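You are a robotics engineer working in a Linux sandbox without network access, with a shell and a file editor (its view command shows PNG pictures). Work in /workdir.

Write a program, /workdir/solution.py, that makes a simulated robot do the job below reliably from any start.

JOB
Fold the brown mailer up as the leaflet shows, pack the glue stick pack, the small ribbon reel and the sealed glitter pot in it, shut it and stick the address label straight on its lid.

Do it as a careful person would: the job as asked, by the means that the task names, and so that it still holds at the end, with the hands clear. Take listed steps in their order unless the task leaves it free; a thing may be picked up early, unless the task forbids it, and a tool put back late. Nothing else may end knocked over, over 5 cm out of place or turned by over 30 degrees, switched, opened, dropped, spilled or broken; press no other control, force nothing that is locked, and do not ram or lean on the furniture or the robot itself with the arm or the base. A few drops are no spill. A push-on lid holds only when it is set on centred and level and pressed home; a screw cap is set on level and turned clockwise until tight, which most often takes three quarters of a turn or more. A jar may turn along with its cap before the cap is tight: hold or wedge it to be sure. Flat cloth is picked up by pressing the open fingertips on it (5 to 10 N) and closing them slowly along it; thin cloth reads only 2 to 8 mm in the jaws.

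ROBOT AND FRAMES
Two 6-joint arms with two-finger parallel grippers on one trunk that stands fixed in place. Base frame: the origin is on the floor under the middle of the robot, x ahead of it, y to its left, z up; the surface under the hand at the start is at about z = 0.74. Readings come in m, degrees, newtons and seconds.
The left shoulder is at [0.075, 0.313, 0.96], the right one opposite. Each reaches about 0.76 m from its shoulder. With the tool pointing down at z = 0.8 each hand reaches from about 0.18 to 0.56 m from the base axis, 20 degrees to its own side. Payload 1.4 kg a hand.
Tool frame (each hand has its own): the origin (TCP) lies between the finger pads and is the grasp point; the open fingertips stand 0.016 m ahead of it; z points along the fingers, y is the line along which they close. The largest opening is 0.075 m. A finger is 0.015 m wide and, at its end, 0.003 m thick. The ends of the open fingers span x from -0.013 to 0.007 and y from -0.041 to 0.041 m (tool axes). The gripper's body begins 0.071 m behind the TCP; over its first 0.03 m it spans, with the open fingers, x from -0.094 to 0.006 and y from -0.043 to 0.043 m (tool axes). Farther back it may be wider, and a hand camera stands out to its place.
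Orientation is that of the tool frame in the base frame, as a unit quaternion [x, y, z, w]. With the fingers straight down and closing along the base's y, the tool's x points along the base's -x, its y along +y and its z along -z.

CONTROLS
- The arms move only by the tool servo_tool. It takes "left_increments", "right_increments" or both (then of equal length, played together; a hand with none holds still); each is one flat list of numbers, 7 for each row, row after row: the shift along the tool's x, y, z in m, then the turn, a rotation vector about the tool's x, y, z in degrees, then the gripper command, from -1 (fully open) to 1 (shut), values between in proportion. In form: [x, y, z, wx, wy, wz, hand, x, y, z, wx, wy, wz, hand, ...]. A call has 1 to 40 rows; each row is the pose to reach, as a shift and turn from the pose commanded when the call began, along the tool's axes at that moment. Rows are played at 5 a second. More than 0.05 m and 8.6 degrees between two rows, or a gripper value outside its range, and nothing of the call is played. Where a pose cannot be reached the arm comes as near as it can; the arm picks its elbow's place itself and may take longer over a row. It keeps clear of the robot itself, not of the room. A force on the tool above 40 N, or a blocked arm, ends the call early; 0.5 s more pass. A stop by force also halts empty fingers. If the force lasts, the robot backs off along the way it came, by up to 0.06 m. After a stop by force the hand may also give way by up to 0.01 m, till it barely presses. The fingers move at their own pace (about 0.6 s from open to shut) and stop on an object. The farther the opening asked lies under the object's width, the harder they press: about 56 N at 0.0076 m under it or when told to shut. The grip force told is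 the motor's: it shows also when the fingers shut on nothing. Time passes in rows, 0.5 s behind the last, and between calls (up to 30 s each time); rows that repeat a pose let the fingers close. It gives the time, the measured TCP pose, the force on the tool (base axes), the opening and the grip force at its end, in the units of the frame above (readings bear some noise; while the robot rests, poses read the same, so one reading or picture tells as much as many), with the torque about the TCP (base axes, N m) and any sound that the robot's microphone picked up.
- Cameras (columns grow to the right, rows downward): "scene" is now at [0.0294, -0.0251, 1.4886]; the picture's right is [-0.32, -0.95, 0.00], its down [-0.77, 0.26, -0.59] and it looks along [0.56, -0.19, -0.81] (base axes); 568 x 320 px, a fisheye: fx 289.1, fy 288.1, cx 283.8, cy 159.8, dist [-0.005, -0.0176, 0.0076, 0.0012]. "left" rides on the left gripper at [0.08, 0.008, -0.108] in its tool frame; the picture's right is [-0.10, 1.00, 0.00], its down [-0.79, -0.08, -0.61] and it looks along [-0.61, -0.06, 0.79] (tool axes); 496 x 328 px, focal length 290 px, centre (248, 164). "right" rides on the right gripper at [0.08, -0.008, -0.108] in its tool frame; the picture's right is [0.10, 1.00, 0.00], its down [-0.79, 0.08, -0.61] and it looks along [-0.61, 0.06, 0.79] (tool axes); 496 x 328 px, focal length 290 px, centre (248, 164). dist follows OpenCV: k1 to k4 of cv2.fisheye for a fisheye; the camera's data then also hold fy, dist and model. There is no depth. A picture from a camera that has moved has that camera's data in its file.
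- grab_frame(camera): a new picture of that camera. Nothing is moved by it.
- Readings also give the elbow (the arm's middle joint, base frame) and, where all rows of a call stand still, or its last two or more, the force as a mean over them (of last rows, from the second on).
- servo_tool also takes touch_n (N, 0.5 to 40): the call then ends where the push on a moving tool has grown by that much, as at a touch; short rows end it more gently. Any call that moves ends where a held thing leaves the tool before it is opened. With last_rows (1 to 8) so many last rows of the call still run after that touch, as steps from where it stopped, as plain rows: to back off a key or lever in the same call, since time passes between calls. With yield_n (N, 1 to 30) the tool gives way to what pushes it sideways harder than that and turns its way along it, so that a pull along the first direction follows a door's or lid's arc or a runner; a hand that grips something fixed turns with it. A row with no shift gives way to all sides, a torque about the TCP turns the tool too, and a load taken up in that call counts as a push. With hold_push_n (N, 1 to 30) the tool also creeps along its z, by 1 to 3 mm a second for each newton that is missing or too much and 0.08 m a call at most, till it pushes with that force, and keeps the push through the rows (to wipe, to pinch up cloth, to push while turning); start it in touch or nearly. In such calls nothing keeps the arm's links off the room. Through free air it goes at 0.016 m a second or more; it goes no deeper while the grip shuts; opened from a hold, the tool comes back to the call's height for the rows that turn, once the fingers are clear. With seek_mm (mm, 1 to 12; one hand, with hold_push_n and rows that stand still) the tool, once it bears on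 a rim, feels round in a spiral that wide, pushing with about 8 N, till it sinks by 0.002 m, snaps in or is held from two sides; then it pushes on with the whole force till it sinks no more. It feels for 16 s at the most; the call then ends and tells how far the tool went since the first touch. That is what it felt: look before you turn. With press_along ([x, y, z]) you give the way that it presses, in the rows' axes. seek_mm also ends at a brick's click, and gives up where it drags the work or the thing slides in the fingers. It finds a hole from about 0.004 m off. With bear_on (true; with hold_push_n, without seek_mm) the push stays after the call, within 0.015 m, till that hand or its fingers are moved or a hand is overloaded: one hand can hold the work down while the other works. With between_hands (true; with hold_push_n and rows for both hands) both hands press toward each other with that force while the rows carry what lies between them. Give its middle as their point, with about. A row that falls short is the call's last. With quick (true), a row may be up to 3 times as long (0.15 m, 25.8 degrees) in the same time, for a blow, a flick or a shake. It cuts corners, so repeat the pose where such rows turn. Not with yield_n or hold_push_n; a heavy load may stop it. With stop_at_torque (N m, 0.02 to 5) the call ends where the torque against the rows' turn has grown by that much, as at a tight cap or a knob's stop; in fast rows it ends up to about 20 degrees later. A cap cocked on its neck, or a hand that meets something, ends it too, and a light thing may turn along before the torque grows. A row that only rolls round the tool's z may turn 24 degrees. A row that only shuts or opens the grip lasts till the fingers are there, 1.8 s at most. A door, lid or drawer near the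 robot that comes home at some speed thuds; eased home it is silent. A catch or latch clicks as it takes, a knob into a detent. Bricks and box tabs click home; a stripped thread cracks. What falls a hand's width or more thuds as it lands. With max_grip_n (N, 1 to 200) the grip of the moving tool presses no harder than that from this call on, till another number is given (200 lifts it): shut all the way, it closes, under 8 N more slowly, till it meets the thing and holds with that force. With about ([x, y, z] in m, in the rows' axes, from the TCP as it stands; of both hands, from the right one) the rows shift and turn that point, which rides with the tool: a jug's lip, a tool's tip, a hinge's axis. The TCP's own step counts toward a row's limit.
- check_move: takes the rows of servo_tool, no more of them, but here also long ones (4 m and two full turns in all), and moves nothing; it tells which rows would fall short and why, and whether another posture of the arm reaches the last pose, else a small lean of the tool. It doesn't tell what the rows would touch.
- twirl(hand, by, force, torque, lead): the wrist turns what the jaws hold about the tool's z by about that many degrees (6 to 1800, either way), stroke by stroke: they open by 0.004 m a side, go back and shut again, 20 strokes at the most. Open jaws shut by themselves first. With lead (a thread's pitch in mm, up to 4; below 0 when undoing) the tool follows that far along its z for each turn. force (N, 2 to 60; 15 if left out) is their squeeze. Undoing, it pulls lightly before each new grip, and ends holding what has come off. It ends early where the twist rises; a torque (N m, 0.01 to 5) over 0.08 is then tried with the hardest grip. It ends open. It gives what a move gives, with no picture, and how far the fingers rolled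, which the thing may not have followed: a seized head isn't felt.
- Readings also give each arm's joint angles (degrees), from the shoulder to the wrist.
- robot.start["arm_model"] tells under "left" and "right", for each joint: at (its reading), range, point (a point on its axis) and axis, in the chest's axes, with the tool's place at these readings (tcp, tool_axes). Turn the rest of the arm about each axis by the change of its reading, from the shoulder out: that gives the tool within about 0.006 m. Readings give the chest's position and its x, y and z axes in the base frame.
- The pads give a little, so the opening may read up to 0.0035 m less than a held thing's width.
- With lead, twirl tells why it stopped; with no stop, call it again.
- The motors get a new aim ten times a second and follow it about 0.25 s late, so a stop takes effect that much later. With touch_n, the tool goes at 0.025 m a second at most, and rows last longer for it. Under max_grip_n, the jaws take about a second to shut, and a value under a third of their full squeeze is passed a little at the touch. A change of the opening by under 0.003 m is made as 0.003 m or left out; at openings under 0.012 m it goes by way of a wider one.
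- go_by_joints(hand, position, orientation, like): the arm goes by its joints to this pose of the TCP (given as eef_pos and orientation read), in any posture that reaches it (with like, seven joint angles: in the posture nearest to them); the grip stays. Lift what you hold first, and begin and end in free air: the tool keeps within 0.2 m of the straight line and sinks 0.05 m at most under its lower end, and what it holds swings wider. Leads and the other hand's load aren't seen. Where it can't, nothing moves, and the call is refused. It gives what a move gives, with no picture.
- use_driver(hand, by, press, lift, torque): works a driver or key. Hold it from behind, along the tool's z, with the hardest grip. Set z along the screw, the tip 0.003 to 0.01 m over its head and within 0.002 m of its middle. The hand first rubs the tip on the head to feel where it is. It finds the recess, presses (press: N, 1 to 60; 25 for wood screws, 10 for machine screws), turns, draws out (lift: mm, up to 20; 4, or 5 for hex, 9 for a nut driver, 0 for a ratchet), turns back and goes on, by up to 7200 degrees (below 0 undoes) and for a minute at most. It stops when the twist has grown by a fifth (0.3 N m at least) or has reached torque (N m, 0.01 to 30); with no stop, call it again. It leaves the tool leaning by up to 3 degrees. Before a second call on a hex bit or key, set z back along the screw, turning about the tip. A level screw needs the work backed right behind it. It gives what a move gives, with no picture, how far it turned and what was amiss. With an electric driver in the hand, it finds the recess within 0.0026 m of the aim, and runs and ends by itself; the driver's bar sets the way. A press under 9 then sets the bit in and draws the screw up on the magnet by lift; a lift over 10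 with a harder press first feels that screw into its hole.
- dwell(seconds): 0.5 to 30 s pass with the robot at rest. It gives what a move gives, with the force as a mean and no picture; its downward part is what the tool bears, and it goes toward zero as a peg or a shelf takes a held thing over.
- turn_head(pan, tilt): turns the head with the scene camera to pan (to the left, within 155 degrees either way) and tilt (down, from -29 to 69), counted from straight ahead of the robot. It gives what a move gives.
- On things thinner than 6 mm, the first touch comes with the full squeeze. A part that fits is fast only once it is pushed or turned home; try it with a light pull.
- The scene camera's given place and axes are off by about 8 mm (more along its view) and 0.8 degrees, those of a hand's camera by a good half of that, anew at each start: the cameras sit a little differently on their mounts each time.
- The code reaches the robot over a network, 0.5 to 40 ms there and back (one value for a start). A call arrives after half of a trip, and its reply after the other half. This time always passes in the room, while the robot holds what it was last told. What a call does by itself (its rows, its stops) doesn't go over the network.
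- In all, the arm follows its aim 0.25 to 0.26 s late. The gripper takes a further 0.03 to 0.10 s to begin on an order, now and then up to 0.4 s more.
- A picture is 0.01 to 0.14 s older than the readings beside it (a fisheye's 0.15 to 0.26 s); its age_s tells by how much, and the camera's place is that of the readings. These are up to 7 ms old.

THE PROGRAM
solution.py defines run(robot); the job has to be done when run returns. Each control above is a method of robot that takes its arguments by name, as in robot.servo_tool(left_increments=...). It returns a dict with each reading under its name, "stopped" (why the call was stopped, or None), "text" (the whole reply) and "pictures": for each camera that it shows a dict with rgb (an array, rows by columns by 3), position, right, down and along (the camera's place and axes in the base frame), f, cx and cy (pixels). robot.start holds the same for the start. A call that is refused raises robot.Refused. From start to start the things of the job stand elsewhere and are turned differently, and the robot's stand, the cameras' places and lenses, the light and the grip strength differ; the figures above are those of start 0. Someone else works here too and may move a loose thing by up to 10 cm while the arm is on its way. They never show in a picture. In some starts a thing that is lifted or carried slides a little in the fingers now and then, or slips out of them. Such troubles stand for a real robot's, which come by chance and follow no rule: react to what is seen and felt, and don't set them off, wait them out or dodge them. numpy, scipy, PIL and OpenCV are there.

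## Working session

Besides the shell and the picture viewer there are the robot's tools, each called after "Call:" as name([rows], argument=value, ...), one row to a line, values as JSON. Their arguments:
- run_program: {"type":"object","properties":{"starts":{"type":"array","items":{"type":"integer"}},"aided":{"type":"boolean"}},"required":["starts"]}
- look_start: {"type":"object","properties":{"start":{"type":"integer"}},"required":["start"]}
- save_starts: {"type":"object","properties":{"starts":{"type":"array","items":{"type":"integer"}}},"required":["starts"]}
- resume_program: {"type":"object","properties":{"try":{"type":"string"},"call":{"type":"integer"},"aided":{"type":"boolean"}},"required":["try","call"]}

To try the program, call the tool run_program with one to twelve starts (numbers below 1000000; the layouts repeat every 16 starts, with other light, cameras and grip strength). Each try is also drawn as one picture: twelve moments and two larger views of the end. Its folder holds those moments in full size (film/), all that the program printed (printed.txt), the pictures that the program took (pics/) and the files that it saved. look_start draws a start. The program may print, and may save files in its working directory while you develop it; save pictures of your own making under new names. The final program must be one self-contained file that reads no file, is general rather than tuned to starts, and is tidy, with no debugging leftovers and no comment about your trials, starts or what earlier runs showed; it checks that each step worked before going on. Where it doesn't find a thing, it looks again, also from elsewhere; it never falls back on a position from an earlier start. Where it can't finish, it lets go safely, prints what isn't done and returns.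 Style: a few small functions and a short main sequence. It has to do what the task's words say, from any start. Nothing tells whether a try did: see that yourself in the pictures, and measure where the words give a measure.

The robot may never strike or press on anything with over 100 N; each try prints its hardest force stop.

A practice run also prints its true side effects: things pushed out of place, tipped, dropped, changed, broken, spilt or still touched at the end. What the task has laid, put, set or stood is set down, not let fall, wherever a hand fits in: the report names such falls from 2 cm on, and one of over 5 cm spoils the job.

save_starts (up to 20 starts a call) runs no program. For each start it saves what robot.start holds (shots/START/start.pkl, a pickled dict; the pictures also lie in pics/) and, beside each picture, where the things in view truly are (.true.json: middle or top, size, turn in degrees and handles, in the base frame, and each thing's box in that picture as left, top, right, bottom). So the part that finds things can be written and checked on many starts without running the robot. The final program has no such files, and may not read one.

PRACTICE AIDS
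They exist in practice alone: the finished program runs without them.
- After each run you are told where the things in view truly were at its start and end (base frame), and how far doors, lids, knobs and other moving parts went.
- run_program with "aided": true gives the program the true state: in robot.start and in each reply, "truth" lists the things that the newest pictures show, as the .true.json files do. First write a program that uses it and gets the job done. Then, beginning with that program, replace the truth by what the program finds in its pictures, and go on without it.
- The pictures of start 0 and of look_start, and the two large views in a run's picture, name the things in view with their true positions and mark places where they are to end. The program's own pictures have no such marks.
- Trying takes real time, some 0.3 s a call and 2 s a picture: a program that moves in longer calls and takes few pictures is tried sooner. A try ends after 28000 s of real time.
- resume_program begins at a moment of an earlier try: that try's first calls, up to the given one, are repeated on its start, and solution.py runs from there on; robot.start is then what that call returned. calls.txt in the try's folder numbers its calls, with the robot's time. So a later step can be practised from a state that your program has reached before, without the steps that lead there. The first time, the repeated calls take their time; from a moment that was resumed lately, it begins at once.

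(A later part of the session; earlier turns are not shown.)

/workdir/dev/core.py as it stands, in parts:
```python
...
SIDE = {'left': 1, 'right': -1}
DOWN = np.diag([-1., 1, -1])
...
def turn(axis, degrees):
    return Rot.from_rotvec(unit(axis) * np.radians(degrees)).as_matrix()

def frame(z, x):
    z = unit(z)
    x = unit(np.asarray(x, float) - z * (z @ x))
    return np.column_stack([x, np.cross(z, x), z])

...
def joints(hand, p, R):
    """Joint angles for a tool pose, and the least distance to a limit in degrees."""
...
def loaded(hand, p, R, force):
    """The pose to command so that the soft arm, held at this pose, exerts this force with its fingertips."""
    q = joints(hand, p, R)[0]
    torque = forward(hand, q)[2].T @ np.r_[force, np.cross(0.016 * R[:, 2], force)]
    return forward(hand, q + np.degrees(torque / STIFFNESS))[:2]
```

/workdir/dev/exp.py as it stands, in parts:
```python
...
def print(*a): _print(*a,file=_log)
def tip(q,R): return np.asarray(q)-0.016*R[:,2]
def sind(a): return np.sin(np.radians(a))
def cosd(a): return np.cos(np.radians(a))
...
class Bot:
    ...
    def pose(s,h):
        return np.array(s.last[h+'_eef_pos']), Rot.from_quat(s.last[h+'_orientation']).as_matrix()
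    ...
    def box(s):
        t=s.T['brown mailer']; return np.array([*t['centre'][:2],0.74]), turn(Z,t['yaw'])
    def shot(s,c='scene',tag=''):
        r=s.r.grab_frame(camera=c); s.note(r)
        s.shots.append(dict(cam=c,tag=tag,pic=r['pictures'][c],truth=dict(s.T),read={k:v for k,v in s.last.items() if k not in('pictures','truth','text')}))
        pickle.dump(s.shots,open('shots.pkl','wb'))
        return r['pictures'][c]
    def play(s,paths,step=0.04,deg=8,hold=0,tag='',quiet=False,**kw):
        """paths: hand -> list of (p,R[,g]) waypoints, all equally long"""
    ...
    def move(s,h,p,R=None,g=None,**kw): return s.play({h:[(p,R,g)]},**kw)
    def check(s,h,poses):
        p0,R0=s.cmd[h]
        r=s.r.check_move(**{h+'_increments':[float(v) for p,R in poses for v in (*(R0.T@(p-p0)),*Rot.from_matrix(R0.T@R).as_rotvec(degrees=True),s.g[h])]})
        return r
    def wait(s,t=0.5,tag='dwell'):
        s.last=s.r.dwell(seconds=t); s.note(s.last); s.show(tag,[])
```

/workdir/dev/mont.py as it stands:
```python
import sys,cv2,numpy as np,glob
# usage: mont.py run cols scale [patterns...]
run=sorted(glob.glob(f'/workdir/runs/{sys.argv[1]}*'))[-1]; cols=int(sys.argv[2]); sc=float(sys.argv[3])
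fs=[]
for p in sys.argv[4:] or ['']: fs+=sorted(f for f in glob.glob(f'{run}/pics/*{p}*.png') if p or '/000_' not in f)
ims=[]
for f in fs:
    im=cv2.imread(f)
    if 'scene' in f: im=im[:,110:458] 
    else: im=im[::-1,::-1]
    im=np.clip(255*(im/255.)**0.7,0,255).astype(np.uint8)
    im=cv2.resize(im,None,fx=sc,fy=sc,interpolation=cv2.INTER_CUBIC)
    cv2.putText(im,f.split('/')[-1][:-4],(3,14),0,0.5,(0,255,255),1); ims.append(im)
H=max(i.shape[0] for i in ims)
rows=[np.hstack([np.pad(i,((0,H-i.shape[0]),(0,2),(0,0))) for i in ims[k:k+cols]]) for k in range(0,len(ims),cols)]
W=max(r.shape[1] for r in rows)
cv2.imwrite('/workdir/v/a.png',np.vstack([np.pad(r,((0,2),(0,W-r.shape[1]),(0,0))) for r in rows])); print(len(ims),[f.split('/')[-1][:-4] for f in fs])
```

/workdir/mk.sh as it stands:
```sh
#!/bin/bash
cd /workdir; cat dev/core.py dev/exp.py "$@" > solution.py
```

Call:
run_program(starts=[14], aided=true)

```text
start 14: the program ran to its end; ended at 94 s after 47 calls; force stops 0; side effects: order box is still touched; picture: runs/011_start14/film.png
truly, at the start (base frame, m): brown mailer middle [0.38, -0.017, 0.741], turned -87.0 degrees; glue stick pack middle [0.333, 0.278, 0.761], turned 171.0 degrees; brown mailer inside top [0.384, -0.017, 0.743], turned -87.0 degrees; small ribbon reel middle [0.367, 0.35, 0.764], turned -15.0 degrees; sealed glitter pot middle [0.476, 0.353, 0.765], turned -123.0 degrees; address label middle [0.352, -0.329, 0.815], turned -85.0 degrees; brown mailer right front ear middle [0.31, -0.128, 0.741], turned to -0.0 degrees (shut 90.0, open 0.0); brown mailer front wall middle [0.302, -0.022, 0.741], turned to 0.0 degrees (shut 90.0, open 0.0); brown mailer right outer wall middle [0.387, -0.132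, 0.741], turned to -0.0 degrees (shut 90.0, open 0.0); brown mailer right wall top middle [0.388, -0.162, 0.741], turned to -0.0 degrees (shut 90.0, open 0.0); brown mailer right inner wall middle [0.39, -0.191, 0.741], turned to -0.0 degrees (shut 90.0, open 0.0); brown mailer right back ear middle [0.463, -0.12, 0.741], turned to 0.0 degrees (shut 90.0, open 0.0); brown mailer back wall middle [0.458, -0.012, 0.741], turned to -0.0 degrees (shut 90.0, open 0.0); brown mailer left front ear middle [0.297, 0.086, 0.741], turned to -0.0 degrees (shut 90.0, open 0.0); brown mailer left outer wall middle [0.373, 0.098, 0.741], turned to -0.0 degrees (shut 90.0, open 0.0); brown mailer left inner wall middle [0.37, 0.157, 0.741], turned to -0.0 degrees (shut 90.0, open 0.0)
truly, at the end (base frame, m): brown mailer middle [0.386, -0.018, 0.741], turned -83.0 degrees; glue stick pack middle [0.333, 0.278, 0.761], turned 171.0 degrees; brown mailer inside top [0.39, -0.018, 0.743], turned -83.0 degrees; small ribbon reel middle [0.367, 0.35, 0.764], turned -15.0 degrees; sealed glitter pot middle [0.476, 0.353, 0.765], turned -123.0 degrees; brown mailer left outer wall middle [0.372, 0.096, 0.742], turned to 0.1 degrees (shut 90.0, open 0.0); brown mailer left back ear middle [0.449, 0.098, 0.742], turned to 0.1 degrees (shut 90.0, open 0.0); brown mailer back wall middle [0.464, -0.009, 0.742], turned to 0.0 degrees (shut 90.0, open 0.0); brown mailer left wall top middle [0.368, 0.126, 0.742], turned to -0.0 degrees (shut 90.0, open 0.0); brown mailer front wall middle [0.309, -0.028, 0.742], turned to 0.8 degrees (shut 90.0, open 0.0); brown mailer right outer wall middle [0.4, -0.132, 0.742], turned to 0.3 degrees (shut 90.0, open 0.0); brown mailer right front ear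 middle [0.323, -0.134, 0.742], turned to -0.0 degrees (shut 90.0, open 0.0); brown mailer left front ear middle [0.297, 0.079, 0.742], turned to 0.0 degrees (shut 90.0, open 0.0); brown mailer right wall top middle [0.404, -0.162, 0.742], turned to -0.0 degrees (shut 90.0, open 0.0); brown mailer left inner wall middle [0.365, 0.154, 0.742], turned to -0.0 degrees (shut 90.0, open 0.0); brown mailer right back ear middle [0.475, -0.115, 0.742], turned to 0.0 degrees (shut 90.0, open 0.0)
truly, parts that move: brown mailer right front ear turns from 90 (shut) to 0 (open) degrees: -0 at the start, -0 to -0 on the way, -0 at the end; brown mailer front wall turns from 90 (shut) to 0 (open) degrees: 0 at the start, 0 to 1.2 on the way, 0.8 at the end; brown mailer right outer wall turns from 90 (shut) to 0 (open) degrees: -0 at the start, -0 to 0.4 on the way, 0.3 at the end; brown mailer right wall top turns from 90 (shut) to 0 (open) degrees: -0 at the start, -0 to -0 on the way, -0 at the end; brown mailer right inner wall turns from 90 (shut) to 0 (open) degrees: -0 at the start, -0 to -0 on the way, -0 at the end; brown mailer right back ear turns from 90 (shut) to 0 (open) degrees: 0 at the start, 0 to 0 on the way, 0 at the end; brown mailer back wall turns from 90 (shut) to 0 (open) degrees: -0 at the start, -0 to 0.1 on the way, 0 at the end; brown mailer left front ear turns from 90 (shut) to 0 (open) degrees: -0 at the start, -0 to -0 on the way, 0 at the end
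```

```bash
cd /workdir; cat runs/011_start14/log.txt
```

```text
[a] l: (-53 19 102) e(-3 -1 2) F(-0 -2 -0) r: (52 -77 99) e(2 1 -1) F(1 -1 0) | (380 -17 741) -87.0 t0 
[above] l: (-50 23 13) e(-0 2 3) F(-2 -1 0) | (380 -17 741) -87.0 t0 
[press] l: (-56 19 3) e(47 35 64) F(-1 0 23) | (380 -17 741) -87.0 t0 
[down] r: (49 -75 5) e(-1 -0 5) F(1 -0 5) | (380 -17 741) -87.0 t0 
z 0.0006678323015706367
[slide] r: (49 -66 5) e(-1 -3 0) F(0 -1 0) | (380 -17 741) -87.0 t0 
[push] r: (49 -64 6) e(14 -41 -11) F(1 -6 0) | (381 -17 741) -86.0 t0 
[arc] r: (46 -53 40) e(2 -2 -2) F(1 -1 -2) | (384 -18 741) -85.0 t0 front=1
[off] r: (44 -82 48) e(-2 1 -1) F(-2 3 -1) | (384 -18 741) -85.0 t0 front=1
[down] r: (44 -80 5) e(-2 1 5) F(-0 -1 4) | (384 -18 741) -85.0 t0 front=1
z 0.0013678323015706706
[slide] r: (46 -68 7) e(-1 -0 2) F(1 0 0) | (384 -18 741) -85.0 t0 front=1
[push] r: (44 -64 7) e(11 -38 -11) F(1 -5 -1) | (384 -18 741) -84.0 t0 
[arc] r: (45 -54 40) e(2 -1 -3) F(-0 1 -0) | (385 -18 741) -84.0 t0 front=1
[off] r: (46 -84 48) e(1 1 -1) F(-2 2 -0) | (385 -18 741) -84.0 t0 front=1
[down] r: (44 -81 5) e(-0 1 5) F(1 -0 5) | (385 -18 741) -84.0 t0 front=1
z 0.0009678323015707146
[slide] r: (44 -69 7) e(-1 1 2) F(-0 -1 0) | (385 -18 741) -84.0 t0 front=1
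[push] r: (45 -64 6) e(12 -36 -11) F(1 -4 -1) | (385 -18 741) -84.0 t0 
[arc] r: (43 -57 40) e(1 -2 -3) F(1 1 -1) | (386 -18 741) -83.0 t0 front=1
[off] r: (44 -84 48) e(1 3 -1) F(-1 1 0) | (386 -18 741) -83.0 t0 front=1
[under] r: (44 -69 11) e(0 0 3) F(1 -1 1) | (386 -18 741) -83.0 t0 front=1
[a30] r: (47 -61 20) e(2 -2 -4) F(-2 0 -1) | (386 -18 741) -83.0 t0 front=1
[a45] r: (48 -55 29) e(2 -2 -4) F(-1 -0 -1) | (386 -18 741) -83.0 t0 front=1
[a60] r: (48 -46 37) e(2 -1 -3) F(-1 0 -0) | (386 -18 741) -83.0 t0 front=1
[  released] r: (47 -61 15) e(2 2 2) F(2 -0 1) | (386 -18 741) -83.0 t0 front=1
[a75] r: (48 -37 42) e(2 -2 -2) F(-1 -0 -0) | (386 -18 741) -83.0 t0 front=1
[a90] r: (47 -25 47) e(-0 -0 2) F(-1 -0 0) | (386 -18 741) -83.0 t0 front=1
[  released] r: (48 -54 30) e(3 0 -1) F(0 1 0) | (386 -18 741) -83.0 t0 front=1
[a105] r: (48 -14 47) e(1 0 2) F(-0 -1 1) | (386 -18 741) -83.0 t0 front=1
[  released] r: (48 -46 36) e(2 0 -2) F(-1 0 -0) | (386 -18 741) -83.0 t0 front=1
[a120] r: (48 -5 43) e(-0 -0 2) F(0 -0 -0) | (386 -18 741) -83.0 t0 front=1
[  released] r: (48 -37 41) e(1 0 -2) F(-0 1 -1) | (386 -18 741) -83.0 t0 front=1
[a135] r: (49 4 36) e(0 1 1) F(1 -1 -0) | (386 -18 741) -83.0 t0 front=1
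[  released] r: (49 -27 43) e(2 0 -2) F(-0 1 -0) | (386 -18 741) -83.0 t0 front=1
[dwell] | (386 -18 741) -83.0 t0 front=1
[dwell] | (386 -18 741) -83.0 t0 front=1
```

```bash
cd /workdir; cat > dev/e9.py <<'EOF'
def run(robot):
    b=Bot(robot)
    robot.turn_head(pan=0,tilt=62); b.shot()
    o,B=b.box(); U,V=B[:,0],B[:,1]
    P=lambda u,v,w: o+B@[u,v,w]
    RH=frame(-Z-0.5*U,-V)
    b.play({'right':[(tip(P(0.04,0.0,0.10),RH),RH,1)],'left':[(tip(P(-0.17,0,0.1),frame(-Z,-V)),frame(-Z,-V),-1)]},tag='a')
    b.move('right',tip(P(0.04,0.0,0.01),RH),quiet=True)
    b.move('right',*loaded('right',tip(P(0.04,0.0,0.003),RH),RH,-20*Z),tag='press',step=0.01)
    h='left'
    for tilt,N in ((20,4),(12,4),(30,4)):
        Rr=turn(V,-tilt)@frame(-Z,-V)
        f=-Rr[:,1] if Rr[:,1]@U>0 else Rr[:,1]
        at=lambda q: tip(q,Rr)-0.0375*f
        print(B.T@f)
        b.move(h,at(P(-0.208,0.025,0.03)),Rr,quiet=True)
        b.move(h,at(P(-0.208,0.025,0.01)),Rr,quiet=True)
        b.move(h,at(P(-0.208,0.025,-0.006)),tag='down',step=0.005)
        z=(b.pose(h)[0]+0.016*Rr[:,2]+0.0375*f)[2]-0.74; print('z',z)
        b.move(h,at(P(-0.208,0.025,z)),quiet=True)
        b.move(h,at(P(-0.192,0.025,z-0.001)),tag='slide',step=0.003)
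        b.move(h,*loaded(h,at(P(-0.197,0.025,z)),Rr,N*U-1*Z),tag='push',step=0.01)
        b.shot(h)
        for a,n_ in ((0,N),(2,N),(4,N),(7,N),(10,N),(15,N),(20,N)):
            r=0.108; d=cosd(a)*U-sind(a)*Z; n=cosd(a)*Z+sind(a)*U
            b.move(h,*loaded(h,at(P(-0.0885,0.025,z)-r*d),Rr,n_*d+0.5*n),tag=f'a{a}',step=0.005)
        b.shot(h)
        b.move(h,at(P(-0.22,0.025,0.05)),Rr,tag='off')
        if b.T['brown mailer left outer wall']['now']>4: break
    b.shot(h)
    for a in (30,45,60,75,90,105,120):
        r=0.045; d=cosd(a)*U-sind(a)*Z; n=cosd(a)*Z+sind(a)*U
        if a==30: b.play({h:[(at(P(-0.22,0.025,0.004)),Rr),(at(P(-0.19,0.025,0.004)),Rr),(at(P(-0.18,0.025,0.04)),Rr)]},tag='under')
        if a==30: r=0.08
        b.move(h,at(P(-0.0885,0.025,0.0015)-r*d-0.0015*n),Rr,tag=f'a{a}',step=0.005,hold=2)
        if a in (45,60,90,105,120):
            a2=a-40; d=cosd(a2)*U-sind(a2)*Z
            b.move(h,at(P(-0.0885,0.025,0.0015)-r*d),Rr,tag=f'  released',step=0.01,hold=2)
            b.shot(h)
    b.wait(10); b.wait(20)
EOF
./mk.sh dev/e9.py
```

```text
(no output)
```

Call:
run_program(starts=[14], aided=true)

```text
start 14: the program ran to its end; ended at 105 s after 74 calls; force stops 0; side effects: order box is still touched; picture: runs/012_start14/film.png
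truly, at the start (base frame, m): brown mailer middle [0.38, -0.017, 0.741], turned -87.0 degrees; glue stick pack middle [0.333, 0.278, 0.761], turned 171.0 degrees; brown mailer inside top [0.384, -0.017, 0.743], turned -87.0 degrees; small ribbon reel middle [0.367, 0.35, 0.764], turned -15.0 degrees; sealed glitter pot middle [0.476, 0.353, 0.765], turned -123.0 degrees; address label middle [0.352, -0.329, 0.815], turned -85.0 degrees; brown mailer right front ear middle [0.31, -0.128, 0.741], turned to -0.0 degrees (shut 90.0, open 0.0); brown mailer front wall middle [0.302, -0.022, 0.741], turned to 0.0 degrees (shut 90.0, open 0.0); brown mailer right outer wall middle [0.387, -0.132, 0.741], turned to -0.0 degrees (shut 90.0, open 0.0); brown mailer right wall top middle [0.388, -0.162, 0.741], turned to -0.0 degrees (shut 90.0, open 0.0); brown mailer right inner wall middle [0.39, -0.191, 0.741], turned to -0.0 degrees (shut 90.0, open 0.0); brown mailer right back ear middle [0.463, -0.12, 0.741], turned to 0.0 degrees (shut 90.0, open 0.0); brown mailer back wall middle [0.458, -0.012, 0.741], turned to -0.0 degrees (shut 90.0, open 0.0); brown mailer left front ear middle [0.297, 0.086, 0.741], turned to -0.0 degrees (shut 90.0, open 0.0); brown mailer left outer wall middle [0.373, 0.098, 0.741], turned to -0.0 degrees (shut 90.0, open 0.0); brown mailer left inner wall middle [0.37, 0.157, 0.741], turned to -0.0 degrees (shut 90.0, open 0.0)
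truly, at the end (base frame, m): brown mailer middle [0.38, -0.017, 0.741], turned -87.0 degrees; glue stick pack middle [0.333, 0.278, 0.761], turned 171.0 degrees; brown mailer inside top [0.384, -0.017, 0.743], turned -87.0 degrees; small ribbon reel middle [0.367, 0.35, 0.764], turned -15.0 degrees; sealed glitter pot middle [0.476, 0.353, 0.765], turned -123.0 degrees; address label middle [0.352, -0.329, 0.815], turned -85.0 degrees; brown mailer right outer wall middle [0.387, -0.132, 0.742], turned to 0.1 degrees (shut 90.0, open 0.0); brown mailer left outer wall middle [0.373, 0.098, 0.742], turned to 0.1 degrees (shut 90.0, open 0.0); brown mailer front wall middle [0.302, -0.022, 0.742], turned to 0.0 degrees (shut 90.0, open 0.0); brown mailer right front ear middle [0.31, -0.128, 0.742], turned to 0.0 degrees (shut 90.0, open 0.0); brown mailer left back ear middle [0.45, 0.095, 0.742], turned to 0.0 degrees (shut 90.0, open 0.0); brown mailer right wall top middle [0.388, -0.162, 0.742], turned to -0.0 degrees (shut 90.0, open 0.0); brown mailer back wall middle [0.458, -0.012, 0.741], turned to 0.0 degrees (shut 90.0, open 0.0); brown mailer right back ear middle [0.463, -0.12, 0.742], turned to 0.0 degrees (shut 90.0, open 0.0); brown mailer left wall top middle [0.372, 0.128, 0.742], turned to 0.0 degrees (shut 90.0, open 0.0); brown mailer right inner wall middle [0.39, -0.191, 0.742], turned to -0.0 degrees (shut 90.0, open 0.0)
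truly, parts that move: brown mailer right front ear turns from 90 (shut) to 0 (open) degrees: -0 at the start, -0 to -0 on the way, 0 at the end; brown mailer front wall turns from 90 (shut) to 0 (open) degrees: 0 at the start, 0 to 0 on the way, 0 at the end; brown mailer right outer wall turns from 90 (shut) to 0 (open) degrees: -0 at the start, -0 to 0.1 on the way, 0.1 at the end; brown mailer right wall top turns from 90 (shut) to 0 (open) degrees: -0 at the start, -0 to -0 on the way, -0 at the end; brown mailer right inner wall turns from 90 (shut) to 0 (open) degrees: -0 at the start, -0 to -0 on the way, -0 at the end; brown mailer right back ear turns from 90 (shut) to 0 (open) degrees: 0 at the start, 0 to 0 on the way, 0 at the end; brown mailer back wall turns from 90 (shut) to 0 (open) degrees: -0 at the start, -0 to -0 on the way, 0 at the end; brown mailer left front ear turns from 90 (shut) to 0 (open) degrees: -0 at the start, -0 to -0 on the way, -0 at the end
```

```bash
cd /workdir; cat runs/012_start14/log.txt; python3 dev/mont.py 012 4 0.8 _left
```

```text
[a] r: (39 1 102) e(-1 1 2) F(-0 0 1) l: (-171 1 102) e(-1 0 2) F(0 -0 0) | (380 -17 741) -87.0 t0 
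[press] r: (45 -3 2) e(-34 25 52) F(1 -0 21) | (380 -17 741) -87.0 t0 
[-0.9397  0.     -0.342 ]
[down] l: (-173 27 15) e(0 2 8) F(-1 0 4) | (380 -17 741) -87.0 t0 
z 0.0017391626927129034
[slide] l: (-161 25 15) e(-4 -0 1) F(0 -2 0) | (380 -17 741) -87.0 t0 
[push] l: (-160 25 15) e(-13 -2 -3) F(-3 -2 1) | (380 -17 741) -87.0 t0 
[a0] l: (-160 25 16) e(-16 -3 -6) F(-3 -1 0) | (380 -17 741) -87.0 t0 
[a2] l: (-160 25 16) e(-16 -3 -9) F(-3 1 -0) | (380 -17 741) -87.0 t0 
[a4] l: (-159 25 19) e(-16 -3 -9) F(-2 1 -0) | (380 -17 741) -87.0 t0 Louter=2
[a7] l: (-159 25 24) e(-16 -3 -10) F(-3 0 -1) | (380 -17 741) -87.0 t0 Linner=1 Louter=3 Ltop=2
[a10] l: (-159 25 30) e(-16 -2 -9) F(-3 0 -0) | (380 -17 741) -87.0 t0 Linner=2 Louter=5 Ltop=3
[a15] l: (-149 23 42) e(-8 -3 -5) F(-2 -3 1) | (380 -17 741) -87.0 t0 
[a20] l: (-144 25 50) e(-5 -1 -5) F(0 0 0) | (380 -17 741) -87.0 t0 
[off] l: (-184 24 60) e(1 -1 -2) F(-1 -2 -1) | (380 -17 741) -87.0 t0 
[-0.9781 -0.     -0.2079]
[down] l: (-171 26 8) e(0 1 6) F(-1 -1 3) | (380 -17 741) -87.0 t0 
z 0.0003529499825931648
[slide] l: (-159 26 8) e(-4 0 1) F(-1 0 1) | (380 -17 741) -87.0 t0 
[push] l: (-158 26 9) e(-15 -2 -3) F(-3 -0 0) | (380 -17 741) -87.0 t0 
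[a0] l: (-158 26 9) e(-17 -3 -5) F(-3 0 0) | (380 -17 741) -87.0 t0 
[a2] l: (-158 26 10) e(-17 -3 -8) F(-3 1 -1) | (380 -17 741) -87.0 t0 
[a4] l: (-158 26 13) e(-17 -3 -8) F(-3 0 -0) | (380 -17 741) -87.0 t0 Louter=2
[a7] l: (-158 26 18) e(-18 -3 -8) F(-2 1 -1) | (380 -17 741) -87.0 t0 Linner=1 Louter=4 Ltop=2
[a10] l: (-157 26 23) e(-18 -3 -9) F(-3 1 -2) | (380 -17 741) -87.0 t0 Linner=2 Louter=5 Ltop=3
[a15] l: (-155 26 32) e(-17 -2 -8) F(-3 0 -1) | (380 -17 741) -87.0 t0 Linner=4 Louter=8 Ltop=5
[a20] l: (-153 26 40) e(-17 -2 -8) F(-3 2 -0) | (380 -17 741) -87.0 t0 Linner=7 Louter=9 Ltop=8
[off] l: (-182 28 57) e(1 2 -1) F(0 2 -1) | (380 -17 741) -87.0 t0 
[-0.866  0.    -0.5  ]
[down] l: (-175 27 22) e(0 2 9) F(-1 -1 4) | (380 -17 741) -87.0 t0 
z 0.0030935935394489356
[slide] l: (-164 26 23) e(-4 1 2) F(-2 -0 1) | (380 -17 741) -87.0 t0 
[push] l: (-163 25 23) e(-11 1 -2) F(-2 1 -0) | (380 -17 741) -87.0 t0 
[a0] l: (-163 25 23) e(-14 -1 -6) F(-3 -1 -0) | (380 -17 741) -87.0 t0 
[a2] l: (-162 25 24) e(-13 -1 -9) F(-4 1 -2) | (380 -17 741) -87.0 t0 
[a4] l: (-153 22 31) e(-5 -4 -6) F(1 -0 -1) | (380 -17 741) -87.0 t0 
[a7] l: (-151 26 38) e(-3 0 -4) F(-1 -1 -1) | (380 -17 741) -87.0 t0 
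[a10] l: (-149 25 43) e(-2 -0 -4) F(-0 2 -1) | (380 -17 741) -87.0 t0 
[a15] l: (-149 24 51) e(-2 -1 -4) F(-0 0 -0) | (380 -17 741) -87.0 t0 
[a20] l: (-146 23 59) e(-1 -1 -4) F(1 -1 -1) | (380 -17 741) -87.0 t0 
[off] l: (-185 24 67) e(2 -1 -2) F(1 1 -1) | (380 -17 741) -87.0 t0 
[under] l: (-146 23 56) e(1 -2 -3) F(-1 -1 -2) | (380 -17 741) -87.0 t0 
[a30] l: (-126 23 60) e(-0 -2 1) F(0 0 -0) | (380 -17 741) -87.0 t0 
[a45] l: (-90 24 52) e(-1 -1 1) F(-1 -0 0) | (380 -17 741) -87.0 t0 
[  released] l: (-99 26 28) e(2 1 4) F(0 -0 -1) | (380 -17 741) -87.0 t0 
[a60] l: (-81 22 55) e(-1 -2 -4) F(-0 -0 0) | (380 -17 741) -87.0 t0 
[  released] l: (-98 26 38) e(1 1 3) F(0 -0 0) | (380 -17 741) -87.0 t0 
[a75] l: (-71 23 60) e(-2 -2 -3) F(-0 0 -1) | (380 -17 741) -87.0 t0 
[a90] l: (-59 25 66) e(-1 -0 1) F(-1 -1 -0) | (380 -17 741) -87.0 t0 
[  released] l: (-85 24 53) e(0 -1 -2) F(0 1 -1) | (380 -17 741) -87.0 t0 
[a105] l: (-46 25 66) e(-0 -0 2) F(-0 -1 -0) | (380 -17 741) -87.0 t0 
[  released] l: (-74 24 58) e(1 -1 -3) F(1 0 0) | (380 -17 741) -87.0 t0 
[a120] l: (-36 23 62) e(-1 -2 2) F(-0 -0 0) | (380 -17 741) -87.0 t0 
[  released] l: (-62 25 63) e(2 0 -2) F(0 1 -0) | (380 -17 741) -87.0 t0 
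[dwell] | (380 -17 741) -87.0 t0 
[dwell] | (380 -17 741) -87.0 t0 
13 ['000_left', '014_left', '023_left', '032_left', '041_left', '050_left', '060_left', '062_left', '068_left', '072_left', '077_left', '080_left', '084_left']
```

```bash
cd /workdir
cat > dev/e10.py <<'EOF'
def run(robot):
    b=Bot(robot)
    robot.turn_head(pan=0,tilt=62); b.shot()
    o,B=b.box(); U,V=B[:,0],B[:,1]
    P=lambda u,v,w: o+B@[u,v,w]
    RH=frame(-Z-0.7*U,-V)
    b.play({'right':[(tip(P(0.05,0.0,0.10),RH),RH,1)],'left':[(tip(P(-0.17,0,0.1),frame(-Z,-V)),frame(-Z,-V),-1)]},tag='a')
    b.move('right',tip(P(0.05,0.0,0.01),RH),quiet=True)
    b.move('right',*loaded('right',tip(P(0.05,0.0,0.003),RH),RH,-20*Z),tag='press',step=0.01)
    h='left'
    for tilt,N in ((10,4),(6,4),(14,4)):
        Rr=turn(V,-tilt)@frame(-Z,-V)
        f=-Rr[:,1] if Rr[:,1]@U>0 else Rr[:,1]
        at=lambda q: tip(q,Rr)-0.0375*f
        b.move(h,at(P(-0.208,0.025,0.03)),Rr,quiet=True)
        b.move(h,at(P(-0.208,0.025,0.01)),Rr,quiet=True)
        b.move(h,at(P(-0.208,0.025,-0.006)),tag='down',step=0.005)
        z=(b.pose(h)[0]+0.016*Rr[:,2]+0.0375*f)[2]-0.74; print('z',z)
        b.move(h,at(P(-0.208,0.025,z)),quiet=True)
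        b.move(h,at(P(-0.192,0.025,z-0.001)),tag='slide',step=0.003)
        b.move(h,*loaded(h,at(P(-0.197,0.025,z)),Rr,N*U-1*Z),tag='push',step=0.01)
        for a in (10,20,30,40,50,60,75,90):
            def e(a): return cosd(a)*U-sind(a)*Z
            q=P(-0.0885,0.025,z)-0.053*e(min(a*.4,15))-0.0065*e(a*.7)-0.049*e(a)
            d=e(a*0.7)
            b.move(h,*loaded(h,at(q),Rr,N*d+0.5*Z),tag=f'a{a}',step=0.01)
            if a==30: b.shot(h)
        b.shot(h)
        b.move(h,at(P(-0.22,0.025,0.09)),Rr,tag='off')
        if b.T['brown mailer left wall top']['now']>4: break
    b.shot(h)
    b.wait(10); b.wait(20)
EOF
./mk.sh dev/e10.py
```

```text
(no output)
```

Call:
run_program(starts=[14], aided=true)

```text
start 14: the program ran to its end; ended at 82 s after 59 calls; force stops 0; side effects: order box is still touched; picture: runs/013_start14/film.png
truly, at the start (base frame, m): brown mailer middle [0.38, -0.017, 0.741], turned -87.0 degrees; glue stick pack middle [0.333, 0.278, 0.761], turned 171.0 degrees; brown mailer inside top [0.384, -0.017, 0.743], turned -87.0 degrees; small ribbon reel middle [0.367, 0.35, 0.764], turned -15.0 degrees; sealed glitter pot middle [0.476, 0.353, 0.765], turned -123.0 degrees; address label middle [0.352, -0.329, 0.815], turned -85.0 degrees; brown mailer right front ear middle [0.31, -0.128, 0.741], turned to -0.0 degrees (shut 90.0, open 0.0); brown mailer front wall middle [0.302, -0.022, 0.741], turned to 0.0 degrees (shut 90.0, open 0.0); brown mailer right outer wall middle [0.387, -0.132, 0.741], turned to -0.0 degrees (shut 90.0, open 0.0); brown mailer right wall top middle [0.388, -0.162, 0.741], turned to -0.0 degrees (shut 90.0, open 0.0); brown mailer right inner wall middle [0.39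, -0.191, 0.741], turned to -0.0 degrees (shut 90.0, open 0.0); brown mailer right back ear middle [0.463, -0.12, 0.741], turned to 0.0 degrees (shut 90.0, open 0.0); brown mailer back wall middle [0.458, -0.012, 0.741], turned to -0.0 degrees (shut 90.0, open 0.0); brown mailer left front ear middle [0.297, 0.086, 0.741], turned to -0.0 degrees (shut 90.0, open 0.0); brown mailer left outer wall middle [0.373, 0.098, 0.741], turned to -0.0 degrees (shut 90.0, open 0.0); brown mailer left inner wall middle [0.37, 0.157, 0.741], turned to -0.0 degrees (shut 90.0, open 0.0)
truly, at the end (base frame, m): brown mailer middle [0.38, -0.017, 0.741], turned -87.0 degrees; glue stick pack middle [0.333, 0.278, 0.761], turned 171.0 degrees; brown mailer inside top [0.384, -0.017, 0.743], turned -87.0 degrees; small ribbon reel middle [0.367, 0.35, 0.764], turned -15.0 degrees; sealed glitter pot middle [0.476, 0.353, 0.765], turned -123.0 degrees; address label middle [0.352, -0.329, 0.815], turned -85.0 degrees; brown mailer right outer wall middle [0.387, -0.132, 0.742], turned to 0.1 degrees (shut 90.0, open 0.0); brown mailer right wall top middle [0.388, -0.162, 0.742], turned to -0.0 degrees (shut 90.0, open 0.0); brown mailer right front ear middle [0.31, -0.129, 0.742], turned to 0.0 degrees (shut 90.0, open 0.0); brown mailer right back ear middle [0.463, -0.12, 0.742], turned to 0.0 degrees (shut 90.0, open 0.0); brown mailer front wall middle [0.302, -0.022, 0.742], turned to 0.0 degrees (shut 90.0, open 0.0); brown mailer back wall middle [0.458, -0.013, 0.741], turned to 0.0 degrees (shut 90.0, open 0.0); brown mailer left inner wall middle [0.37, 0.156, 0.742], turned to 0.1 degrees (shut 90.0, open 0.0); brown mailer right inner wall middle [0.39, -0.191, 0.742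], turned to -0.0 degrees (shut 90.0, open 0.0); brown mailer left wall top middle [0.371, 0.128, 0.742], turned to -0.0 degrees (shut 90.0, open 0.0); brown mailer left outer wall middle [0.373, 0.098, 0.741], turned to 0.0 degrees (shut 90.0, open 0.0)
truly, parts that move: brown mailer right front ear turns from 90 (shut) to 0 (open) degrees: -0 at the start, -0 to -0 on the way, 0 at the end; brown mailer front wall turns from 90 (shut) to 0 (open) degrees: 0 at the start, 0 to 0 on the way, 0 at the end; brown mailer right outer wall turns from 90 (shut) to 0 (open) degrees: -0 at the start, -0 to 0.1 on the way, 0.1 at the end; brown mailer right wall top turns from 90 (shut) to 0 (open) degrees: -0 at the start, -0 to -0 on the way, -0 at the end; brown mailer right inner wall turns from 90 (shut) to 0 (open) degrees: -0 at the start, -0 to -0 on the way, -0 at the end; brown mailer right back ear turns from 90 (shut) to 0 (open) degrees: 0 at the start, 0 to 0 on the way, 0 at the end; brown mailer back wall turns from 90 (shut) to 0 (open) degrees: -0 at the start, -0 to -0 on the way, 0 at the end; brown mailer left front ear turns from 90 (shut) to 0 (open) degrees: -0 at the start, -0 to -0 on the way, -0 at the end
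```

```bash
cd /workdir; cat runs/013_start14/log.txt; python3 dev/mont.py 013 4 0.8 _left
```

```text
[a] r: (49 1 102) e(-1 1 2) F(0 -2 1) l: (-171 -1 101) e(-1 -1 1) F(-1 -3 -0) | (380 -17 741) -87.0 t0 
[press] r: (54 -2 2) e(-36 26 55) F(2 -3 22) | (380 -17 741) -87.0 t0 
[down] l: (-170 26 6) e(1 1 6) F(-1 -3 4) | (380 -17 741) -87.0 t0 
z -0.0001687307107051117
[slide] l: (-159 26 7) e(-4 1 1) F(-1 -1 -0) | (380 -17 741) -87.0 t0 
[push] l: (-157 26 7) e(-15 -2 -3) F(-3 -0 3) | (380 -17 741) -87.0 t0 
[a10] l: (-157 26 16) e(-17 -3 -8) F(-3 -0 -0) | (380 -17 741) -87.0 t0 Linner=1 Louter=3 Ltop=2
[a20] l: (-156 26 28) e(-17 -2 -8) F(-2 1 -2) | (380 -17 741) -87.0 t0 Linner=4 Louter=7 Ltop=4
[a30] l: (-152 26 40) e(-17 -2 -6) F(-5 -2 -1) | (380 -17 741) -87.0 t0 Linner=7 Louter=10 Ltop=8
[a40] l: (-133 25 51) e(-3 -2 -5) F(-1 -0 -1) | (380 -17 741) -87.0 t0 
[a50] l: (-128 25 57) e(-3 -2 -4) F(-2 -3 0) | (380 -17 741) -87.0 t0 
[a60] l: (-121 25 64) e(-2 -1 -2) F(-2 -3 1) | (380 -17 741) -87.0 t0 
[a75] l: (-110 26 70) e(-0 0 2) F(-1 -1 -1) | (380 -17 741) -87.0 t0 
[a90] l: (-101 24 70) e(-1 -1 1) F(-1 -1 -1) | (380 -17 741) -87.0 t0 
[off] l: (-181 27 95) e(2 2 -2) F(1 1 0) | (380 -17 741) -87.0 t0 
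[down] l: (-170 27 3) e(1 2 5) F(0 1 4) | (380 -17 741) -87.0 t0 
z -0.0006321676984293312
[slide] l: (-158 26 4) e(-4 1 2) F(-2 -1 1) | (380 -17 741) -87.0 t0 
[push] l: (-157 26 4) e(-16 -3 -2) F(-3 1 1) | (380 -17 741) -87.0 t0 
[a10] l: (-157 26 13) e(-18 -3 -8) F(-3 -0 -2) | (380 -17 741) -87.0 t0 Linner=1 Louter=3 Ltop=2
[a20] l: (-155 26 24) e(-18 -3 -8) F(-3 1 -1) | (380 -17 741) -87.0 t0 Linner=4 Louter=6 Ltop=4
[a30] l: (-141 25 38) e(-8 -4 -5) F(0 -0 -1) | (380 -17 741) -87.0 t0 
[a40] l: (-132 28 47) e(-4 0 -5) F(-0 0 -1) | (380 -17 741) -87.0 t0 
[a50] l: (-126 27 54) e(-2 -1 -4) F(-3 -2 0) | (380 -17 741) -87.0 t0 
[a60] l: (-118 27 61) e(-1 1 -1) F(-0 1 0) | (380 -17 741) -87.0 t0 
[a75] l: (-108 27 67) e(1 1 1) F(-3 -4 0) | (380 -17 741) -87.0 t0 
[a90] l: (-98 26 67) e(-0 1 1) F(-1 -2 -1) | (380 -17 741) -87.0 t0 
[off] l: (-181 25 92) e(2 -0 -2) F(0 2 -2) | (380 -17 741) -87.0 t0 
[down] l: (-170 28 10) e(1 3 7) F(-0 1 5) | (380 -17 741) -87.0 t0 
z 0.0005031972945965801
[slide] l: (-159 26 10) e(-4 1 2) F(-1 -1 0) | (380 -17 741) -87.0 t0 
[push] l: (-158 26 10) e(-15 -1 -3) F(-3 -1 1) | (380 -17 741) -87.0 t0 
[a10] l: (-158 26 20) e(-16 -2 -8) F(-2 -1 -1) | (380 -17 741) -87.0 t0 Linner=1 Louter=3 Ltop=2
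[a20] l: (-156 26 32) e(-16 -2 -7) F(-5 -3 -1) | (380 -17 741) -87.0 t0 Linner=4 Louter=7 Ltop=5
[a30] l: (-146 25 45) e(-10 -2 -5) F(-1 1 -1) | (380 -17 741) -87.0 t0 
[a40] l: (-133 27 57) e(-2 -0 -3) F(0 0 -0) | (380 -17 741) -87.0 t0 
[a50] l: (-128 25 62) e(-1 -1 -3) F(-1 -1 -1) | (380 -17 741) -87.0 t0 
[a60] l: (-122 25 65) e(-2 -1 -4) F(0 -0 -2) | (380 -17 741) -87.0 t0 
[a75] l: (-111 26 73) e(0 1 0) F(-1 -1 -1) | (380 -17 741) -87.0 t0 
[a90] l: (-100 25 74) e(1 1 2) F(1 4 -1) | (380 -17 741) -87.0 t0 
[off] l: (-183 26 99) e(0 1 -0) F(0 3 0) | (380 -17 741) -87.0 t0 
[dwell] | (380 -17 741) -87.0 t0 
[dwell] | (380 -17 741) -87.0 t0 
8 ['000_left', '017_left', '024_left', '037_left', '044_left', '056_left', '063_left', '065_left']
```

```bash
cd /workdir
cat > dev/e11.py <<'EOF'
def run(robot):
    b=Bot(robot); rng=np.random.default_rng(0); out=[]
    b.play({'right':[([0.33,-0.15,0.9],DOWN,1)],'left':[([0.3,0.45,0.95],DOWN,1)]})
    while len(out)<350:
        t=rng.uniform(0,55); az=rng.uniform(-30,130); z=np.array([sind(t)*cosd(az),sind(t)*sind(az),-cosd(t)])
        a=rng.uniform(120,300); R=frame(z,[cosd(a),sind(a),0])
        y=rng.uniform(-0.2,0.05); h=rng.uniform(0.73,0.8)
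        xs=np.arange(0.33,0.03,-0.01)
        ok=np.cumprod([joints('right',np.array([x,y,h]),R)[1]>2 for x in xs]).astype(bool)
        if ok.sum()<10: continue
        xs=xs[ok]
        r=b.check('right',[(np.array([x,y,h]),R) for x in xs])
        out.append((y,h,R,xs,r['text']))
    pickle.dump(out,open('trunk.pkl','wb'))
    out=[]
    b.play({'right':[([0.33,-0.2,0.9],DOWN,1)],'left':[([0.33,0.2,0.9],DOWN,1)]})
    while len(out)<450:
        Rs={}
        for h,s in SIDE.items():
            t=rng.uniform(0,45); az=rng.uniform(-30,150); z=np.array([sind(t)*cosd(az),-s*sind(t)*sind(az),-cosd(t)])
            a=rng.uniform(110,320); Rs[h]=frame(z,[cosd(a),-s*sind(a),0])
        c={h:np.array([rng.uniform(0.27,0.38),0,rng.uniform(0.76,0.82)]) for h in SIDE}
        ds=np.arange(0.14,-0.03,-0.005)
        if min(joints(h,c[h]+SIDE[h]*d*Y,Rs[h])[1] for h in SIDE for d in ds[::4])<4: continue
        a={}; g={h:float(rng.choice([-1,1])) for h in SIDE}
        for h in SIDE:
            p0,R0=b.cmd[h]
            a[h+'_increments']=[float(v) for d in ds for v in (*(R0.T@(c[h]+SIDE[h]*d*Y-p0)),*Rot.from_matrix(R0.T@Rs[h]).as_rotvec(degrees=True),g[h])]
        try: out.append((c,Rs,g,ds,robot.check_move(**a)['text']))
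        except robot.Refused as e: print(e); break
    pickle.dump(out,open('arms.pkl','wb'))
EOF
./mk.sh dev/e11.py
```

```text
(no output)
```

Call:
run_program(starts=[9])

```text
start 9: the program ran to its end; ended at 12 s after 802 calls; force stops 0; side effects: none; picture: runs/014_start9/film.png
truly, at the start (base frame, m): brown mailer middle [0.428, 0.02, 0.741], turned -122.0 degrees; glue stick pack middle [0.567, 0.437, 0.757], turned -169.0 degrees; brown mailer inside top [0.431, 0.018, 0.743], turned -122.0 degrees; small ribbon reel middle [0.495, 0.286, 0.764], turned 36.0 degrees; sealed glitter pot middle [0.448, 0.405, 0.765], turned 146.0 degrees; address label middle [0.488, -0.289, 0.815], turned -122.0 degrees; label feeder middle [0.527, -0.314, 0.777], turned -122.0 degrees; brown mailer right inner wall middle [0.336, -0.128, 0.741], turned to -0.0 degrees (shut 90.0, open 0.0); brown mailer right wall top middle [0.351, -0.103, 0.741], turned to -0.0 degrees (shut 90.0, open 0.0); order parts board middle [0.49, 0.346, 0.746], turned -90.0 degrees; brown mailer right back ear middle [0.436, -0.112, 0.741], turned to 0.0 degrees (shut 90.0, open 0.0); brown mailer right outer wall middle [0.367, -0.078, 0.741], turned to -0.0 degrees (shut 90.0, open 0.0); brown mailer right lid wing middle [0.509, -0.144, 0.741], turned to 0.0 degrees (shut 90.0, open 0.0); brown mailer right front ear middle [0.306, -0.031, 0.741], turned to -0.0 degrees (shut 90.0, open 0.0)
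truly, at the end (base frame, m): brown mailer middle [0.428, 0.02, 0.741], turned -122.0 degrees; glue stick pack middle [0.567, 0.437, 0.757], turned -169.0 degrees; brown mailer inside top [0.431, 0.018, 0.743], turned -122.0 degrees; small ribbon reel middle [0.495, 0.286, 0.764], turned 36.0 degrees; sealed glitter pot middle [0.448, 0.405, 0.765], turned 146.0 degrees; address label middle [0.488, -0.289, 0.815], turned -122.0 degrees; brown mailer right inner wall middle [0.336, -0.128, 0.741], turned to -0.0 degrees (shut 90.0, open 0.0); brown mailer right wall top middle [0.351, -0.103, 0.741], turned to -0.0 degrees (shut 90.0, open 0.0); brown mailer left front ear middle [0.419, 0.151, 0.741], turned to -0.0 degrees (shut 90.0, open 0.0); brown mailer right outer wall middle [0.367, -0.078, 0.741], turned to -0.0 degrees (shut 90.0, open 0.0); brown mailer right back ear middle [0.436, -0.112, 0.741], turned to 0.0 degrees (shut 90.0, open 0.0); brown mailer front wall middle [0.362, 0.061, 0.741], turned to 0.0 degrees (shut 90.0, open 0.0); brown mailer right front ear middle [0.306, -0.031, 0.741], turned to -0.0 degrees (shut 90.0, open 0.0); brown mailer left outer wall middle [0.488, 0.118, 0.741], turned to -0.0 degrees (shut 90.0, open 0.0); brown mailer left wall top middle [0.504, 0.143, 0.741], turned to -0.0 degrees (shut 90.0, open 0.0); brown mailer right lid wing middle [0.509, -0.144, 0.741], turned to 0.0 degrees (shut 90.0, open 0.0)
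truly, parts that move: brown mailer right inner wall turns from 90 (shut) to 0 (open) degrees: -0 at the start, -0 to -0 on the way, -0 at the end; brown mailer right wall top turns from 90 (shut) to 0 (open) degrees: -0 at the start, -0 to -0 on the way, -0 at the end; brown mailer right back ear turns from 90 (shut) to 0 (open) degrees: 0 at the start, 0 to 0 on the way, 0 at the end; brown mailer right outer wall turns from 90 (shut) to 0 (open) degrees: -0 at the start, -0 to -0 on the way, -0 at the end; brown mailer right lid wing turns from 90 (shut) to 0 (open) degrees: 0 at the start, 0 to 0 on the way, 0 at the end; brown mailer right front ear turns from 90 (shut) to 0 (open) degrees: -0 at the start, -0 to -0 on the way, -0 at the end; brown mailer front wall turns from 90 (shut) to 0 (open) degrees: 0 at the start, 0 to 0 on the way, 0 at the end; brown mailer back wall turns from 90 (shut) to 0 (open) degrees: -0 at the start, -0 to -0 on the way, -0 at the end
```

```bash
cd /workdir; cat runs/014_start9/log.txt; python3 - <<'EOF'
import pickle
for o in pickle.load(open('runs/014_start9/trunk.pkl','rb'))[:5]: print(len(o[3]),o[4][:250])
for o in pickle.load(open('runs/014_start9/arms.pkl','rb'))[:5]: print(len(o[3]),o[4][:350])
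EOF
```

```text
[] r: (327 -150 885) e(-3 0 1) F(-1 -0 -0) l: (300 449 933) e(-0 -1 -1) F(-2 -1 -2) | () None tNone 
[] r: (330 -200 884) e(0 0 -0) F(1 0 0) l: (328 198 884) e(-2 -2 0) F(-2 1 -1) | () None tNone 
15 right hand would fall short: row 12, 13, 14, 15 (row 12: the arm would meet the robot's body; short by 0.004 m and 0.0 degrees; no clear posture reaches the last pose from here; it does with the tool turned by [4.0, 19.0, 23.0] degrees about the base
31 right hand would fall short: row 8, 9, 10, 11, 12, 13, 14, 15, 16, 17, 18, 19, 20, 21, 22, 23, 24, 25, 26, 27, 28, 29, 30, 31 (row 8: the arm would meet the robot's body; short by 0.013 m and 0.0 degrees; no clear posture reaches the last pose from h
31 right hand would fall short: row 12, 13, 14, 15, 16, 17, 18, 19, 20, 21, 22, 23, 24, 25, 26, 27, 28, 29, 30, 31 (row 12: the arm would meet the robot's body; short by 0.005 m and 0.0 degrees; no clear posture reaches the last pose from here)
31 right hand would fall short: row 15, 16, 17, 18, 19, 20, 21, 22, 23, 24, 25, 26, 27, 28, 29, 30, 31 (row 15: the arm would meet the robot's body; short by 0.01 m and 0.0 degrees; no clear posture reaches the last pose from here)
31 right hand would fall short: row 14, 15, 16, 17, 18, 19, 20, 21, 22, 23, 24, 25, 26, 27, 28, 29, 30, 31 (row 14: the arm would meet the robot's body; short by 0.01 m and 0.0 degrees; no clear posture reaches the last pose from here)
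34 every row is in reach
34 every row is in reach
34 left hand would fall short: row 15 (row 15: the arm would meet the other arm; short by 0.003 m and 0.0 degrees; another posture of the arm reaches the last pose)
34 every row is in reach
34 every row is in reach
```

```bash
cd /workdir; python3 - <<'EOF'
import pickle,re
exec(open('dev/core.py').read())
np.set_printoptions(precision=3,suppress=True,linewidth=200)
D=[];free=[]
import collections; why=collections.Counter()
for y,h,R,xs,t in pickle.load(open('runs/014_start9/trunk.pkl','rb')):
    m=re.search(r'\(row (\d+): (.*?);',t)
    if not m: free.append((np.array([xs[-1],y,h]),R)); continue
    why[m.group(2)]+=1
    k=int(m.group(1))-1
    if k>0 and 'body' in m.group(2): D.append((np.array([xs[k]+0.005,y,h]),R))
print(why,len(D),len(free))
def pts(p,R):
    q=joints('right',p,R)[0]
    w5=p-0.1663*R[:,2]-0.044*R[:,0]
    sw=np.radians(q[0]); ph=np.radians(q[1]+q[2]+q[3]-180)
    w4=w5+0.074*np.array([np.sin(ph)*np.cos(sw),np.sin(ph)*np.sin(sw),np.cos(ph)])
    el=np.array([0.06,-0.3,0.96])+(0.02+0.264*np.sin(np.radians(q[1])))*np.array([np.cos(sw),np.sin(sw),0])+[0,0,0.264*np.cos(np.radians(q[1]))]
    return dict(tcp=p,w5=w5,w4=w4,el=el,cam=p+R@[0.09,0,-0.12],body=p+R@[-0.044,0,-0.09]),q
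import cv2
im=np.full((700,1500,3),255,np.uint8)
for j,k in enumerate(['tcp','w4','cam']):
    for S,c in ((D,(0,0,255)),(free,(0,160,0))):
        for p,R in S:
            a=pts(p,R)[0][k]; cv2.circle(im,(int(j*500+100-a[1]*1000),int(500-a[0]*1000)),2,c,-1)
    for t in np.arange(-0.1,0.45,0.1): cv2.line(im,(j*500,int(500-t*1000)),(j*500+490,int(500-t*1000)),(200,200,200)); cv2.putText(im,f'{t:.1f}',(j*500,int(500-t*1000)),0,0.4,(0,0,0))
    for t in np.arange(-0.3,0.1,0.1): cv2.line(im,(int(j*500+100-t*1000),0),(int(j*500+100-t*1000),650),(200,200,200)); cv2.putText(im,f'{t:.1f}',(int(j*500+100-t*1000),670),0,0.4,(0,0,0))
    cv2.putText(im,k,(j*500+200,20),0,0.7,(0,0,0))
cv2.imwrite('v/a.png',im)
pickle.dump((D,free),open('dev/trunkpts.pkl','wb'))
EOF
```

```text
Counter({"the arm would meet the robot's body": 348}) 348 2
```

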